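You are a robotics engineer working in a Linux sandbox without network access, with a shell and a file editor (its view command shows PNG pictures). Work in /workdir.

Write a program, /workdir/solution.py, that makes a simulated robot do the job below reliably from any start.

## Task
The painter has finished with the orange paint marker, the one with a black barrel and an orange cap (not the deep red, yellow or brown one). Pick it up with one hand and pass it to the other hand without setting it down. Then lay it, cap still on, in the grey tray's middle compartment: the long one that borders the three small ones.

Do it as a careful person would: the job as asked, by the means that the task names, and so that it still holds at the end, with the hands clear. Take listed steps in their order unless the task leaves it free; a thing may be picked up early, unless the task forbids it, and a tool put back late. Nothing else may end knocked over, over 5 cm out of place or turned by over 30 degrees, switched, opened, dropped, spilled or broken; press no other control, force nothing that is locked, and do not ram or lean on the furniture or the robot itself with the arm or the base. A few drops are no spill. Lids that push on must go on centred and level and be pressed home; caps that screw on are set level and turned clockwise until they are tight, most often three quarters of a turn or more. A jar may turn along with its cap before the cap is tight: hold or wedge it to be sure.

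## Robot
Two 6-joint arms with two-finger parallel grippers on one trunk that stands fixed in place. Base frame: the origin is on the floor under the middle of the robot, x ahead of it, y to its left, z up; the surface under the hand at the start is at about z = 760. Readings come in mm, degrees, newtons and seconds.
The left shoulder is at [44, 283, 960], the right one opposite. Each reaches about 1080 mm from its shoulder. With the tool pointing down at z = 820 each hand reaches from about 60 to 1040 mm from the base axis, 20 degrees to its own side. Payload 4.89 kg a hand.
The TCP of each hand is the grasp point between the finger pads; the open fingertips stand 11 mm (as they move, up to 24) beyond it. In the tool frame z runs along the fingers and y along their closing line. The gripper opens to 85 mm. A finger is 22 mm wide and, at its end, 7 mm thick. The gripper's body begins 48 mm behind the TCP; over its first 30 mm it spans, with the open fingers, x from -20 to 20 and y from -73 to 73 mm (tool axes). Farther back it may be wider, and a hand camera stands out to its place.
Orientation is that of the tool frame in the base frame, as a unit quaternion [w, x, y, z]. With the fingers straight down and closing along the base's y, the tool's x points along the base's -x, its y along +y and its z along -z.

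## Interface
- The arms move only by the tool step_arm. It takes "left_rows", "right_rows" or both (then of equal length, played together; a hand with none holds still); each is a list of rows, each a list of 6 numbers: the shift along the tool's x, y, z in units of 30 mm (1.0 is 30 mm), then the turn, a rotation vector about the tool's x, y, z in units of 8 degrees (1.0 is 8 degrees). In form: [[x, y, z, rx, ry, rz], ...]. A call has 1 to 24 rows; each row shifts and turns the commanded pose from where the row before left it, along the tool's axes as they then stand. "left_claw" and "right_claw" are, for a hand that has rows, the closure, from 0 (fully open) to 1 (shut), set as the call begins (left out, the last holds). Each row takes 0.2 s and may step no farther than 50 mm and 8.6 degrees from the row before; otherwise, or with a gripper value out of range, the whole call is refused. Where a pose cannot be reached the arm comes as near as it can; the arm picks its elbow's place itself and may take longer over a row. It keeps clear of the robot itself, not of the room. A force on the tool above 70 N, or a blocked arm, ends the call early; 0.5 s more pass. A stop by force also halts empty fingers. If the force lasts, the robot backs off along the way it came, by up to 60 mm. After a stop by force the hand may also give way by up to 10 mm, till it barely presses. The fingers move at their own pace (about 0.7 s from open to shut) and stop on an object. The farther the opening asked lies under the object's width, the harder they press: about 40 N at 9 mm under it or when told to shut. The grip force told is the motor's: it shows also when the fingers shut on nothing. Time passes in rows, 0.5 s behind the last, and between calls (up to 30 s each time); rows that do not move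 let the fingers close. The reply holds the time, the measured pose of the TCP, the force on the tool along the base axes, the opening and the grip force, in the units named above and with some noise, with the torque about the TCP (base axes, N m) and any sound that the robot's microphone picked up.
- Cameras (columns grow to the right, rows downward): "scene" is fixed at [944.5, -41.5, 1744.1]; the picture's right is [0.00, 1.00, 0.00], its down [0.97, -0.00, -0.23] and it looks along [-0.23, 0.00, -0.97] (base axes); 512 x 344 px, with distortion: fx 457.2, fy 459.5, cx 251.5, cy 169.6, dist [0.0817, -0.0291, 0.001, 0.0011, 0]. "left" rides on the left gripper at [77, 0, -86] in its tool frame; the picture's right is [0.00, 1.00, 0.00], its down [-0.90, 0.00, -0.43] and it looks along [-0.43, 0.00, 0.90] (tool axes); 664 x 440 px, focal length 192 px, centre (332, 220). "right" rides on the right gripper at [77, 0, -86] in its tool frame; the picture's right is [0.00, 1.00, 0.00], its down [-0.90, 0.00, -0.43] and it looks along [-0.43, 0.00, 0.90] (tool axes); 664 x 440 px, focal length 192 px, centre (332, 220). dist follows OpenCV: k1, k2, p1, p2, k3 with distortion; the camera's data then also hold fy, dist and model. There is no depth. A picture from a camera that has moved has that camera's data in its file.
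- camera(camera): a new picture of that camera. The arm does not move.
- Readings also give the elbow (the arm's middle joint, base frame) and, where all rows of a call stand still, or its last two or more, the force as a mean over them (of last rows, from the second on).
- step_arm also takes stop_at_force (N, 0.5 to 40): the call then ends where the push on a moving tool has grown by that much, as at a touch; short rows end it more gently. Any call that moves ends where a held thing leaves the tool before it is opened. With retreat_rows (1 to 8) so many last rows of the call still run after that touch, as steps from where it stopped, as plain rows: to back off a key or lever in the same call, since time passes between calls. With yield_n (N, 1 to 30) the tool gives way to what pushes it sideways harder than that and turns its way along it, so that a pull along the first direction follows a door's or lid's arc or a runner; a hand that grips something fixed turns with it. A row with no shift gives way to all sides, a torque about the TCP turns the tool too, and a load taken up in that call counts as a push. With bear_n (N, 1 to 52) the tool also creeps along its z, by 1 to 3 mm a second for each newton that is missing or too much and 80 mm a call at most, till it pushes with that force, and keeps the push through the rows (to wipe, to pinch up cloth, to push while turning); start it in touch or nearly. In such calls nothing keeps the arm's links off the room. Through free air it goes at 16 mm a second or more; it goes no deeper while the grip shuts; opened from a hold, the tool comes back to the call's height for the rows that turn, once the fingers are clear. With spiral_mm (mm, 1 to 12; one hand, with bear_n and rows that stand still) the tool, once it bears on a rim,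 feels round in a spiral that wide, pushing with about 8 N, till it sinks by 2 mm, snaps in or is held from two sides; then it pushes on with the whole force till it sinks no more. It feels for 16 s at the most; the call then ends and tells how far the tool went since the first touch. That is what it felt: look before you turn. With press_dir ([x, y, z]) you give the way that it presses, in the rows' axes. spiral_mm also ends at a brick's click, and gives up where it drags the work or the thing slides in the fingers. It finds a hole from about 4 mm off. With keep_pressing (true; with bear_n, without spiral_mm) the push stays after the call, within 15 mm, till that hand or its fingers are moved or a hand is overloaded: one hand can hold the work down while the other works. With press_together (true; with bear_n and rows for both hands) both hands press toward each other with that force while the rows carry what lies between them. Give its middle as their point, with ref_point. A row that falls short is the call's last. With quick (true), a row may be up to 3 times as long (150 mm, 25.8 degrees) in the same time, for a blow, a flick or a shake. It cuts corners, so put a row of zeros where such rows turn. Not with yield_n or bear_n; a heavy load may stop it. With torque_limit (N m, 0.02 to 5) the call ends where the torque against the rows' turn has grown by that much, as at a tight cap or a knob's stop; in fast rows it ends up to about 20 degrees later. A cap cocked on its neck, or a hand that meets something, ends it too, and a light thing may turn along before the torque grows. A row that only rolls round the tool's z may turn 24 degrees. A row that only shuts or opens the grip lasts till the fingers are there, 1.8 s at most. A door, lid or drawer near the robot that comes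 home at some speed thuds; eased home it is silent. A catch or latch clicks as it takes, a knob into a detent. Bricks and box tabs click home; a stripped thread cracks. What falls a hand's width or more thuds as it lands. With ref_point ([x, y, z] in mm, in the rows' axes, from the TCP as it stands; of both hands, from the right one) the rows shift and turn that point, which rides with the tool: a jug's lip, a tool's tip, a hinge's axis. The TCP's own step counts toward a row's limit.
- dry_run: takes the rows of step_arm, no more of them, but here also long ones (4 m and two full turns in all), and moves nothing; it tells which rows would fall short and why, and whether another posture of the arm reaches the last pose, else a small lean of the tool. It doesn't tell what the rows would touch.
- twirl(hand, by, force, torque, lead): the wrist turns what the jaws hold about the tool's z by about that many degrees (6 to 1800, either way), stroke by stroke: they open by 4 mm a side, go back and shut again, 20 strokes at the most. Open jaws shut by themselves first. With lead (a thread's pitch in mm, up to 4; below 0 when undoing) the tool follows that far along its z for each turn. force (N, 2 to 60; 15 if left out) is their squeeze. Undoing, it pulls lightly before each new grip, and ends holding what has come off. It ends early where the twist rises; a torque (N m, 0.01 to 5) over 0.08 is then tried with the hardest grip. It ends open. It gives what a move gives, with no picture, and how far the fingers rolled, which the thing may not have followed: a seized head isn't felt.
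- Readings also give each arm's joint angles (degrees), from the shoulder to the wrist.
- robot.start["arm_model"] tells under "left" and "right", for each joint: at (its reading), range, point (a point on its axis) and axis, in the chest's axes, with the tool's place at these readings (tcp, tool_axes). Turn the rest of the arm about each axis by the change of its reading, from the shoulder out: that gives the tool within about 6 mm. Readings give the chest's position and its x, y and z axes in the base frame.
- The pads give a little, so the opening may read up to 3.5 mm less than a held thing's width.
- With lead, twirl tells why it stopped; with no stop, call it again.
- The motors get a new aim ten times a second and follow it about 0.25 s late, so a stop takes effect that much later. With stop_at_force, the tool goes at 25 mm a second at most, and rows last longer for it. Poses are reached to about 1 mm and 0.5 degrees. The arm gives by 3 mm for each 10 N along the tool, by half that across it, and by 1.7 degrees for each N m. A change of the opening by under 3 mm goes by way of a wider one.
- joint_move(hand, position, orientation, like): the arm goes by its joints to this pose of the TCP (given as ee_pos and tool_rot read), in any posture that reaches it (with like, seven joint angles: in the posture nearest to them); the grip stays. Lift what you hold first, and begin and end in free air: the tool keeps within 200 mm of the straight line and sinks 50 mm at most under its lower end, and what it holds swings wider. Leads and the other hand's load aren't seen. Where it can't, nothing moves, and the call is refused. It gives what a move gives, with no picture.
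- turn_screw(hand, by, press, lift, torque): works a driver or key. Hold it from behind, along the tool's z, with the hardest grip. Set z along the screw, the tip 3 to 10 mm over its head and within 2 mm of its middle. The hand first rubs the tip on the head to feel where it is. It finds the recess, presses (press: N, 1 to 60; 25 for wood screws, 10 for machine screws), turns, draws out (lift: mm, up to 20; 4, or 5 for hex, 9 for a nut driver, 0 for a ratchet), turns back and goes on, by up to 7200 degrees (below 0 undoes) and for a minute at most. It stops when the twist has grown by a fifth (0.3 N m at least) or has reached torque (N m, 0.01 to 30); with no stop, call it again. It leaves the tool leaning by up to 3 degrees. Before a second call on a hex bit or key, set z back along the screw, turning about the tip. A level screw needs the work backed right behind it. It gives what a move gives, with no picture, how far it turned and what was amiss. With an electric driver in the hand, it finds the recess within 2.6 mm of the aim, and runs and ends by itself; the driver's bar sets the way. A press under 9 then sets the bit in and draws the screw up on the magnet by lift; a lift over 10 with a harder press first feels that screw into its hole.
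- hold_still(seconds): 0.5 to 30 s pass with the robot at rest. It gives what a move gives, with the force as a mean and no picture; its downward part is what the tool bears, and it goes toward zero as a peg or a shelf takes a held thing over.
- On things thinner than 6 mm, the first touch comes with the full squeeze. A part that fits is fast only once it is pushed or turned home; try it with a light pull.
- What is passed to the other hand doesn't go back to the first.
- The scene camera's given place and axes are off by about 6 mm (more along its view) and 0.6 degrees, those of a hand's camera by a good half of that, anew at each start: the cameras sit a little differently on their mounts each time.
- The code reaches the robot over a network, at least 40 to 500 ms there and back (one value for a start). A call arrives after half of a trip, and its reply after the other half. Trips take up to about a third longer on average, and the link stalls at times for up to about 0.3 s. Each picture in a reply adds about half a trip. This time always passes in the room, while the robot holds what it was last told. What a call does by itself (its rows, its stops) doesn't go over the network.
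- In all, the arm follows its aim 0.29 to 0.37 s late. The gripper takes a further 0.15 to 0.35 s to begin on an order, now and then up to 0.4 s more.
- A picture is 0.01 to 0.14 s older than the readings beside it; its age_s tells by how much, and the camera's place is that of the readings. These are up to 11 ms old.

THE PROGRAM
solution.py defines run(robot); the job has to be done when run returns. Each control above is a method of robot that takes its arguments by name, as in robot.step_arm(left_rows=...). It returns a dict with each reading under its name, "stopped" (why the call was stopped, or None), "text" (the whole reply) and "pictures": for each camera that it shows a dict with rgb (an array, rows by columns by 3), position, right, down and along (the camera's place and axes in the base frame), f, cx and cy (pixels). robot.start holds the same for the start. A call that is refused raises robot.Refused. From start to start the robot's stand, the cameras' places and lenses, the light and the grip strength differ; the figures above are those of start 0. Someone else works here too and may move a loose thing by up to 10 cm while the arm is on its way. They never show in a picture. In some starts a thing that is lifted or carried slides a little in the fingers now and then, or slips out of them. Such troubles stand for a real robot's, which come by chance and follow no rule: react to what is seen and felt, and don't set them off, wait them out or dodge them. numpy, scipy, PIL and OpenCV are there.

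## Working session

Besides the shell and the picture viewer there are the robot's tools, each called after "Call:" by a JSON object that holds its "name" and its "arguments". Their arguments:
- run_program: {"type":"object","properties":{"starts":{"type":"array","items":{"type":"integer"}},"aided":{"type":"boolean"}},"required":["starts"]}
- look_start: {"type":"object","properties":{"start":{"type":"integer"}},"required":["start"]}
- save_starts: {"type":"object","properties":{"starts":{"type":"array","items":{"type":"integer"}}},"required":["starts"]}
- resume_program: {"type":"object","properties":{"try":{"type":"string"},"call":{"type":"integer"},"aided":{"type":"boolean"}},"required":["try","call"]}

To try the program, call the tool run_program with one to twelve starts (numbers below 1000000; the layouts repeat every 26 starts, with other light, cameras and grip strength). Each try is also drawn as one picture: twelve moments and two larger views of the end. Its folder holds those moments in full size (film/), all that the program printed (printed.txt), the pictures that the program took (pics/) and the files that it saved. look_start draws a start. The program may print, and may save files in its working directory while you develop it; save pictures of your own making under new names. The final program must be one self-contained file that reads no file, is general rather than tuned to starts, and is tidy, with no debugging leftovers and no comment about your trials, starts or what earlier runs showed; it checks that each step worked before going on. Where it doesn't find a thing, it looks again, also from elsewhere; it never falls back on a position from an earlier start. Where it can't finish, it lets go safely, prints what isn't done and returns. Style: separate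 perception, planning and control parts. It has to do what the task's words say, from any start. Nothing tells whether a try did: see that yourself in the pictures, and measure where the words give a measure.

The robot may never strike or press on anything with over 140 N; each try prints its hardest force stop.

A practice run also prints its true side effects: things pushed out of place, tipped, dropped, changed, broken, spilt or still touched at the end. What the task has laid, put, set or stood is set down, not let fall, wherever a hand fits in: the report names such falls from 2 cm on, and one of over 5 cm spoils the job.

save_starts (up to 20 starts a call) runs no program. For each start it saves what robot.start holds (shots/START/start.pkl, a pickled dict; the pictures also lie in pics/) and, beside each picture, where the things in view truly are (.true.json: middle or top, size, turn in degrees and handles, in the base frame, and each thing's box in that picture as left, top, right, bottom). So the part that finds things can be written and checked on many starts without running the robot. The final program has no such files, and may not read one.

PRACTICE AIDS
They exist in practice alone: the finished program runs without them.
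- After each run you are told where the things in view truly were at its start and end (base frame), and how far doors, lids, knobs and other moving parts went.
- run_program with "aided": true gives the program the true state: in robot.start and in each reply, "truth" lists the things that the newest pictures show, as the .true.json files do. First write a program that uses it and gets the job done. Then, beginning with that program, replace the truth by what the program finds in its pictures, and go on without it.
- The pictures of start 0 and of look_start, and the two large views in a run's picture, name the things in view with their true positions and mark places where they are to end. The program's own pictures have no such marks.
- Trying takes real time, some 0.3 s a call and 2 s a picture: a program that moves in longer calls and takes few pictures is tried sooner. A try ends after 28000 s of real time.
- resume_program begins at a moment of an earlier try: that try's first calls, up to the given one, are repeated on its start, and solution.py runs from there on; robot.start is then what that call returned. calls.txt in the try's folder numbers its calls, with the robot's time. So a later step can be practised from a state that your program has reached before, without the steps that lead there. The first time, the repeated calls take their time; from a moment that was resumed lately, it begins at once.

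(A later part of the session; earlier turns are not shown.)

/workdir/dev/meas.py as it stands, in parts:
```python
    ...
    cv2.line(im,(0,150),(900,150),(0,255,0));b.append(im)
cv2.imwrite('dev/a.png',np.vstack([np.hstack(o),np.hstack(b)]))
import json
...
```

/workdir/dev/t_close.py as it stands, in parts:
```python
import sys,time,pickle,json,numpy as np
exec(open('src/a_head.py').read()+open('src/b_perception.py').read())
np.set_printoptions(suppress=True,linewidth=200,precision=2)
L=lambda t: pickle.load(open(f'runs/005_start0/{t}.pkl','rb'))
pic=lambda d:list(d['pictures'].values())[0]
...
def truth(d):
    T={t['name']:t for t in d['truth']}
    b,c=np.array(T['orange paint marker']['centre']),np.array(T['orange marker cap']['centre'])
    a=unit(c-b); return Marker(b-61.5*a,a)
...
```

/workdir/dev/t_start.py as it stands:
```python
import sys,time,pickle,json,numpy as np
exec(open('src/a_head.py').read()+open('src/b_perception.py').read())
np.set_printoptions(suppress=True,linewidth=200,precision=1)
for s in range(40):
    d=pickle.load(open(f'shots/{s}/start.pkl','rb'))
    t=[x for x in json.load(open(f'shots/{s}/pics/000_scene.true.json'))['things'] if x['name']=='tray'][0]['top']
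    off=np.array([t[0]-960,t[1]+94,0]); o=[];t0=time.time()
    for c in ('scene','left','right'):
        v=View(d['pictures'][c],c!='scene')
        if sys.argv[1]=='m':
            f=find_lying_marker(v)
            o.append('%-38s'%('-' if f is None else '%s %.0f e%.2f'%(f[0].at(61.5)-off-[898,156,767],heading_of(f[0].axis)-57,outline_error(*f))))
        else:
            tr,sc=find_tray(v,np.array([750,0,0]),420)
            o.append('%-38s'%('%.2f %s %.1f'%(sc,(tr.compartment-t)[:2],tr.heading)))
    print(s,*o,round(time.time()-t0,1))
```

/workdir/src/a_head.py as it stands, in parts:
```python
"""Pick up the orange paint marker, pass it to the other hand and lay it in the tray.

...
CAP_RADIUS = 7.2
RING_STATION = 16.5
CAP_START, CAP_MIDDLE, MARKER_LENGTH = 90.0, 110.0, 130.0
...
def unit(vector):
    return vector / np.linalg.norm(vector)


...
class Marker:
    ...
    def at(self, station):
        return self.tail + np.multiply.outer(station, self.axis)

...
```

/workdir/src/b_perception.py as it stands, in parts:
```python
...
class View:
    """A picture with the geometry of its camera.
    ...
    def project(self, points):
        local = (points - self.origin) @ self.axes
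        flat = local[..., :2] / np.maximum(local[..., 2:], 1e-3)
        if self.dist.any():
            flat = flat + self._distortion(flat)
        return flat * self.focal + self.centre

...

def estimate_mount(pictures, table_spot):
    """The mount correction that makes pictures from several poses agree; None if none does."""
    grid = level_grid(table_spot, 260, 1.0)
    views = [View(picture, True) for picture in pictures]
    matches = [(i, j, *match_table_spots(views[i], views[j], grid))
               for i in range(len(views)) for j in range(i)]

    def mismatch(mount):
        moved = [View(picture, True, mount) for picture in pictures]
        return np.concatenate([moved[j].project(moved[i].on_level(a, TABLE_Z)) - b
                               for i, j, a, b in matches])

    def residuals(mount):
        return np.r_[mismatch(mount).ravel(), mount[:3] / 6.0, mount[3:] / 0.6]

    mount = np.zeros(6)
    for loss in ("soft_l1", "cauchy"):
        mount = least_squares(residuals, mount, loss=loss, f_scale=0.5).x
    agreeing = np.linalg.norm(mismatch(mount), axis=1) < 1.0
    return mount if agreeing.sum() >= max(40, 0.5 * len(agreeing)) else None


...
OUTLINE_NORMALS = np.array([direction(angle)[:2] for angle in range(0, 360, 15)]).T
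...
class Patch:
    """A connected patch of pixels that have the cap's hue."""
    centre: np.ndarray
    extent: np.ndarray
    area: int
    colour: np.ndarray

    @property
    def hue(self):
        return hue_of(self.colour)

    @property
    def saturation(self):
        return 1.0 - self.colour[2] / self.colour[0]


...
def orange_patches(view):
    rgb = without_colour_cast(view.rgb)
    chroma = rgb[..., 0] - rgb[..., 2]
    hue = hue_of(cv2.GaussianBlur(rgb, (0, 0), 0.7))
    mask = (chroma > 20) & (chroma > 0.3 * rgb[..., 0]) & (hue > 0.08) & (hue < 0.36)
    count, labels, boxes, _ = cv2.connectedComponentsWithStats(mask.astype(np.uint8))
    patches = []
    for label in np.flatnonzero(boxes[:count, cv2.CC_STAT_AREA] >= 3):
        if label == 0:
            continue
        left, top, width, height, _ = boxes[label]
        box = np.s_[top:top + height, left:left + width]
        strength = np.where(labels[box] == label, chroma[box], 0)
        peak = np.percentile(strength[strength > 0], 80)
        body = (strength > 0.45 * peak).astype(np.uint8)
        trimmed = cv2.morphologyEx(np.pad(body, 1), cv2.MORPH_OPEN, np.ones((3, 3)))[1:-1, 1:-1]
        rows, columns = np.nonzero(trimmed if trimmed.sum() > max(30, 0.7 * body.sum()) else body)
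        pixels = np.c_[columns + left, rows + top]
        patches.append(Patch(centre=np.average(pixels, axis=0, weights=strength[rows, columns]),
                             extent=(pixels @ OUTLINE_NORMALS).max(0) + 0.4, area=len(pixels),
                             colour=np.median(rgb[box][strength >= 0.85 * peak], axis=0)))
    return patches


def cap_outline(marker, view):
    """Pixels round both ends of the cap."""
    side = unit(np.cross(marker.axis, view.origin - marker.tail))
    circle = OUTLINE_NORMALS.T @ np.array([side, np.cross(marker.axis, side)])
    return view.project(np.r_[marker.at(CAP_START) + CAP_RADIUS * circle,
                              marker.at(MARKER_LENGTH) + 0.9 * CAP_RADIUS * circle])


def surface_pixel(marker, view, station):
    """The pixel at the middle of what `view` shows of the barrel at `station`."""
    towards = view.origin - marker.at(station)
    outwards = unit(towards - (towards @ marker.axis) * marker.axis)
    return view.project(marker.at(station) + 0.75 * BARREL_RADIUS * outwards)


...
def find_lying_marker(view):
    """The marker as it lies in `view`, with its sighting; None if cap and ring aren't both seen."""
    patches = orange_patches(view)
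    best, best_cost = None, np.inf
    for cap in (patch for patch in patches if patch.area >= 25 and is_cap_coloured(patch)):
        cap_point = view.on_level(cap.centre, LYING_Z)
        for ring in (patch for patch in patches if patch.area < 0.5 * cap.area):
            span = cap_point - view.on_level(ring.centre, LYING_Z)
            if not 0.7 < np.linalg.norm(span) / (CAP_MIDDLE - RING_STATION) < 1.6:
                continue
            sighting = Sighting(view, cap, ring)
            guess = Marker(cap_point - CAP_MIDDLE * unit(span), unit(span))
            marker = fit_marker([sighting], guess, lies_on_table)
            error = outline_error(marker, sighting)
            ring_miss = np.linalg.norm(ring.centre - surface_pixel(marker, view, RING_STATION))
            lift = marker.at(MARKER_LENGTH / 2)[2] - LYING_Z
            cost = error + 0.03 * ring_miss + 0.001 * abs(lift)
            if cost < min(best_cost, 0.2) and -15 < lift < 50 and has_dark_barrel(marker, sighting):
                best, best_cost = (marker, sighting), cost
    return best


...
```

```bash
cd /workdir; cat > dev/t_over.py <<'EOF'
import sys,time,pickle,json,numpy as np
exec(open('src/a_head.py').read()+open('src/b_perception.py').read())
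L=lambda t: pickle.load(open(f'runs/005_start0/{t}.pkl','rb'))
pic=lambda d:list(d['pictures'].values())[0]
M={'l':np.array([0.93,3.01,1.44,-0.4,-0.2,-0.32]),'r':np.array([1.58,1.54,6.55,0.13,-0.31,0.05])}
def truth(d):
    T={t['name']:t for t in d['truth']}
    b,c=np.array(T['orange paint marker']['centre']),np.array(T['orange marker cap']['centre'])
    a=unit(c-b); return Marker(b-61.5*a,a)
ims=[]
for t in 'l1 l2 l3 l4 l5 l6 r1 r3 r4 r7 r9 r10'.split():
    d=L(t); v=View(pic(d),True,M[t[0]]); tm=truth(d)
    c=v.project(tm.ends).mean(0).astype(int); H=80; S=3.0
    im=np.pad(v.rgb,((H,H),(H,H),(0,0)))[c[1]:c[1]+2*H,c[0]:c[0]+2*H,::-1]
    im=cv2.resize(np.ascontiguousarray(im),None,fx=S,fy=S,interpolation=cv2.INTER_CUBIC)
    f=lambda p:((p-c+H+0.5)*S).astype(np.int32)
    cv2.polylines(im,[cv2.convexHull(f(cap_outline(tm,v)))],True,(0,255,0),1)
    cv2.circle(im,tuple(map(int,f(surface_pixel(tm,v,RING_STATION)))),2,(0,255,0),-1)
    for p in orange_patches(v): cv2.circle(im,tuple(map(int,f(p.centre))),2,(255,255,0),-1)
    cv2.putText(im,t,(5,18),0,0.6,(0,255,0),2); ims.append(im)
cv2.imwrite('dev/a.png',np.vstack([np.hstack(ims[i:i+4]) for i in range(0,12,4)]))
EOF
python dev/t_over.py
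```

```text
(no output)
```

View /workdir/dev/a.png

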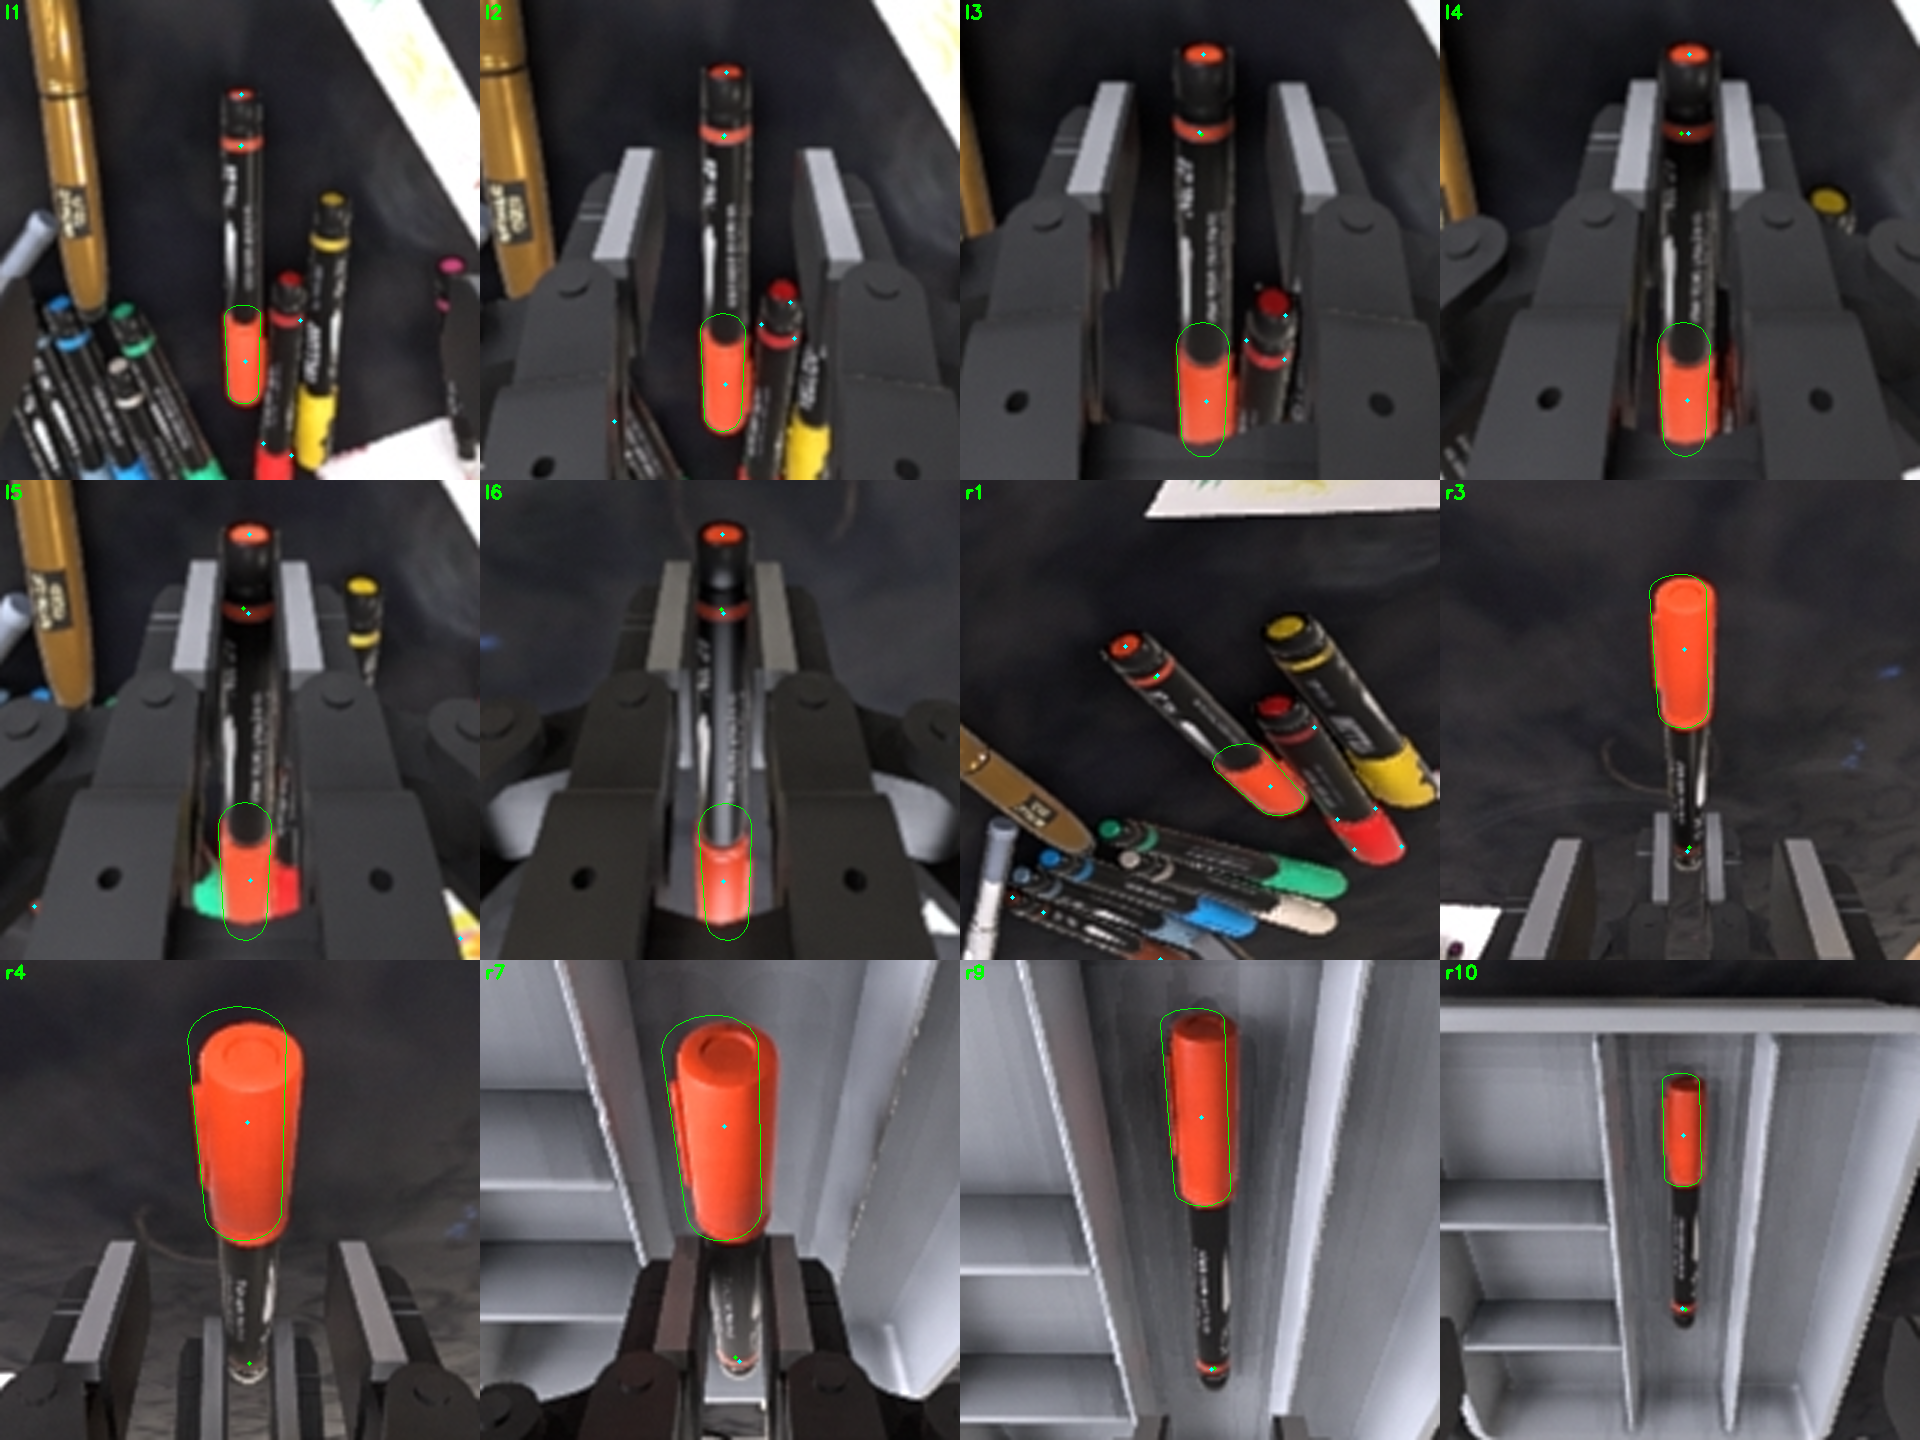

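```bash
cd /workdir; python - <<'EOF'
import re
p='src/b_perception.py'; s=open(p).read()
s=s.replace('''    """A connected patch of pixels that have the cap's hue."""
    centre: np.ndarray
    extent: np.ndarray
    area: int
    colour: np.ndarray
''','''    """A connected patch of pixels that have the cap's hue.

    It is a `fringe` if it is only the edge of something red or yellow.
    """
    centre: np.ndarray
    extent: np.ndarray
    area: int
    colour: np.ndarray
    fringe: bool
''')
s=s.replace('''    mask = (chroma > 20) & (chroma > 0.3 * rgb[..., 0]) & (hue > 0.08) & (hue < 0.36)
    count, labels, boxes, _ = cv2.connectedComponentsWithStats(mask.astype(np.uint8))
    patches = []
    for label in np.flatnonzero(boxes[:count, cv2.CC_STAT_AREA] >= 3):
        if label == 0:
            continue
        left, top, width, height, _ = boxes[label]
        box = np.s_[top:top + height, left:left + width]
''','''    warm = (chroma > 20) & (chroma > 0.3 * rgb[..., 0])
    orange = warm & (hue > 0.08) & (hue < 0.36)
    _, warm_labels, warm_boxes, _ = cv2.connectedComponentsWithStats(warm.astype(np.uint8))
    _, labels, boxes, _ = cv2.connectedComponentsWithStats(orange.astype(np.uint8))
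    patches = []
    for label in 1 + np.flatnonzero(boxes[1:, cv2.CC_STAT_AREA] >= 3):
        left, top, width, height, area = boxes[label]
        box = np.s_[top:top + height, left:left + width]
        warm_area = warm_boxes[warm_labels[box][labels[box] == label][0], cv2.CC_STAT_AREA]
''')
s=s.replace('''                             colour=np.median(rgb[box][strength >= 0.85 * peak], axis=0)))''','''                             colour=np.median(rgb[box][strength >= 0.85 * peak], axis=0),
                             fringe=area < 0.4 * warm_area))''')
s=s.replace('''    """Pixels round both ends of the cap."""
    side = unit(np.cross(marker.axis, view.origin - marker.tail))
    circle = OUTLINE_NORMALS.T @ np.array([side, np.cross(marker.axis, side)])
    return view.project(np.r_[marker.at(CAP_START) + CAP_RADIUS * circle,
                              marker.at(MARKER_LENGTH) + 0.9 * CAP_RADIUS * circle])''','''    """Pixels round the cap's tip, and round the half of its mouth that the barrel doesn't hide."""
    side = unit(np.cross(marker.axis, view.origin - marker.tail))
    circle = OUTLINE_NORMALS.T @ np.array([side, np.cross(side, marker.axis)])
    return view.project(np.r_[marker.at(CAP_START) + CAP_RADIUS * circle[:len(circle) // 2 + 1],
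                              marker.at(MARKER_LENGTH) + 0.9 * CAP_RADIUS * circle])''')
s=s.replace("for ring in (patch for patch in patches if patch.area < 0.5 * cap.area):","for ring in (patch for patch in patches if patch.area < 0.5 * cap.area and not patch.fringe):")
open(p,'w').write(s)
EOF
python dev/t_close.py | grep -v tray; python dev/t_start.py m
```

```text
l [ 0.93  3.01  1.44 -0.4  -0.2  -0.32] 0.7179162502288818
r [ 1.58  1.54  6.55  0.13 -0.31  0.05] 0.5431551933288574
l1 [[-0.7, -0.8, 1.9], [-1.2, -0.5, 2.6], 0.021] 0.2 | exp (367, 58, 0.053)
l2 [[-1.1, -1.4, 2.4], [-1.5, -1.2, 3.1], 0.041] 0.4 | exp (475, 78, 0.08)
l3 [[0.4, -1.0, 0.6], [-1.5, 0.1, 0.2], 0.12] 0.3 | exp (480, 83, 0.126)
l4 [[-1.3, 0.9, 0.2], [-0.6, 0.5, -0.7], 0.103] 0.3 | exp (502, 72, 0.113)
l5 [[0.3, 2.7, -0.9], [0.3, 2.7, -2.9], 0.126] 0.2 | exp (465, 72, 0.15)
l6 - 0.1 | exp (456, 68, 0.15)
r1 [[-0.2, 0.9, -0.1], [-0.2, 0.9, 1.0], 0.073] 0.2 | exp (336, 59, 0.094)
r3 [[0.9, 1.3, 1.5], [-1.7, 1.2, -1.3], 0.017] 0.2 | exp (926, 24, 0.057)
r4 - 0.1 | exp (2171, False, 0.093)
r5 - 0.1 | exp (2141, 16, 0.057)
r6 - 0.1 | exp (2008, 33, 0.086)
r7 - 0.1 | exp (2049, 6, 0.079)
r8 [[4.7, -0.5, -1.3], [4.7, 1.6, -3.5], 0.026] 0.1 | exp (1782, 14, 0.083)
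r9 [[5.6, -1.4, -4.2], [5.6, 1.1, -5.7], 0.03] 0.1 | exp (1129, 32, 0.109)
r10 [[6.2, -1.5, -5.9], [6.2, 1.6, -6.1], 0.038] 0.1 | exp (405, 25, 0.093)
l9 - 0.1 | exp (276, False, 0.058)
l10 - 0.1 | exp (327, 31, 0.043)
l11 - 0.0 | exp None
0 [-5.3  3.2  0.3] 0 e0.05               [-7.9  0.   0.1] 1 e0.03               [-4.1  2.1  0.9] 3 e0.10               0.5
1 [-4.   7.  -0.5] 1 e0.06               [-4.3  1.4 -1.7] 1 e0.07               [-3.3 -6.1  0.1] 1 e0.06               0.6
2 [ 7.3 13.2  0.1] 1 e0.03               -                                      -                                      0.4
3 [-13.8  -8.6   0.2] 1 e0.04            -                                      [8.5 2.2 0.7] 2 e0.05                  0.6
4 [ 2.4 -0.2  0.2] 1 e0.04               [ 0.4 -1.5  0.7] 1 e0.06               [ -4.  -11.2  -0.1] 0 e0.09            0.5
5 [-10.5  -5.5  -0. ] 0 e0.04            -                                      [ 5.4 -4.5  0.9] 2 e0.10               0.5
6 [  2.5 -10.3   0.1] 1 e0.03            [0.5 6.8 0.3] 1 e0.05                  [ -6.  -18.2   1.3] 1 e0.08            0.5
7 [ 3.5 -2.  -0. ] 0 e0.03               -                                      -                                      0.2
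8 [ 0.7 -7.  -0.3] 1 e0.05               -                                      -                                      0.5
9 [-1.2  2.  -0.1] 1 e0.05               -                                      [-2.4 -3.2  0.2] 1 e0.05               0.4
10 [ 0.6 -7.5 -0.3] 1 e0.04               -                                      -                                      0.2
11 [-5.3 -2.7 -0.2] -0 e0.05              [-2.  -4.7  0.2] -1 e0.04              [-4.3 -8.9  0.3] 0 e0.05               0.4
12 [-5.6 -5.8  0.3] 2 e0.03               [ 0.5 -3.2  0.5] 1 e0.04               [-12.1  -7.    1.1] 2 e0.09            0.5
13 [-1.4 -1.3 -0.3] 1 e0.04               -                                      -                                      0.3
14 [-6.1 -1.  -0.1] 1 e0.05               [ 5.6 -4.1  0.5] 0 e0.06               [ 0.7 -2.4  0.2] 1 e0.06               0.5
15 [-3.4  6.5  0. ] 2 e0.04               -                                      [-0.2 18.4  0.8] 1 e0.08               0.4
16 [-4.8  6.5 -0.3] -0 e0.05              [ 1.   0.2 -0.6] -0 e0.04              [ 3.8 -4.8  0.3] 1 e0.09               0.6
17 [-1.4  0.2 -0.1] 1 e0.05               -                                      [14.7  4.8  0.6] 2 e0.08               0.6
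18 [  1.5 -14.3  -0.1] 0 e0.05            [1.2 2.6 0.7] 0 e0.05                  [0.3 6.6 0.3] 1 e0.07                  0.6
19 [ 8.8 10.3 -0.1] 2 e0.05               [ 0.2  0.1 -0.2] 0 e0.05               [-2.4 -3.6  1. ] 1 e0.09               0.5
20 [ 3.7 -0.9 -0.4] 1 e0.04               [-3.2 -2.4  0.4] -0 e0.04              [10.7  5.4  0.9] 3 e0.06               0.3
21 [-3.9 -0.1  0.2] 1 e0.05               [ 0.6  1.5 -0.1] -0 e0.04              [4.6 5.6 0.8] 1 e0.06                  0.5
22 [-5.1 -0.7  0.1] 1 e0.03               [-1.6  4.4  0. ] 1 e0.03               [-1.4 -3.1  0.1] 1 e0.06               0.4
23 [ -3.9 -14.2  -0.4] 1 e0.05            -                                      [ 1.9 -2.2  0.4] 1 e0.06               0.9
24 [ 1.7 13.  -0.2] 1 e0.06               [-1.7 -3.7  0. ] -0 e0.04              [-0.2 -1.1 -0.6] 1 e0.09               0.6
25 [-8.7 -9.9 -0.3] 1 e0.06               [ 3.4 -3.6 -0. ] 2 e0.04               -                                      0.3
26 [-5.9 -6.4 -0.2] 2 e0.05               -                                      -                                      0.4
27 [-5.  -8.3 -0.4] 1 e0.05               [ 2.6 -0.6 -0.1] 1 e0.08               -                                      0.7
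28 [ 0.2 -5.7  0. ] 0 e0.04               -                                      [3.8 0.2 0.4] 1 e0.06                  0.7
29 [ 6.3 -1.6  0.3] 1 e0.04               [-3.6 -2.9  0.8] 0 e0.04               [ -5.1 -13.7   1.4] 2 e0.08            0.6
30 [-3.2 -0.2 -0.2] 1 e0.04               [ 5.  -5.   0.8] 0 e0.03               [ -5.6 -23.   -0.6] 1 e0.08            0.7
31 [4.6 7.  0.2] 0 e0.05                  [2.4 0.9 0.1] 0 e0.03                  [-4.2 -4.4 -0. ] 1 e0.10               0.8
32 [-0.6 -9.6 -0.1] 1 e0.05               [-0.3 -1.3  0.8] 1 e0.04               [ 1.6 -7.6 -0.1] 1 e0.08               0.7
33 [ 1.2 -3.3 -0.1] 0 e0.05               [ 3.3 -4.9  0.6] 0 e0.05               [ 5.4 10.8  0.4] 1 e0.10               0.6
34 [7.6 5.5 0.1] 0 e0.05                  [ 1.7  4.4 -0.5] 1 e0.07               -                                      0.4
35 [-13.1  -7.4  -0. ] 0 e0.05            [-2.5 -1.  -0.1] 1 e0.03               [ 6.5 -1.1  0.5] 2 e0.06               0.5
36 [-1.7 -1.6 -0.1] 2 e0.05               -                                      [-0.9  1.9  0.4] 1 e0.05               0.6
37 [-11.8  -1.1   0. ] 1 e0.05            [ 4.7 -4.2  0.5] 2 e0.04               [ -8.4 -12.5   1.4] 1 e0.10            0.4
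38 [ -8.5 -14.5  -0. ] 1 e0.04            -                                      -                                      0.3
39 [ 4.2  4.2 -0. ] 1 e0.03               [-1.4  4.8  0.2] 0 e0.04               [ -2.9 -19.8   0.9] 2 e0.10            0.4
```

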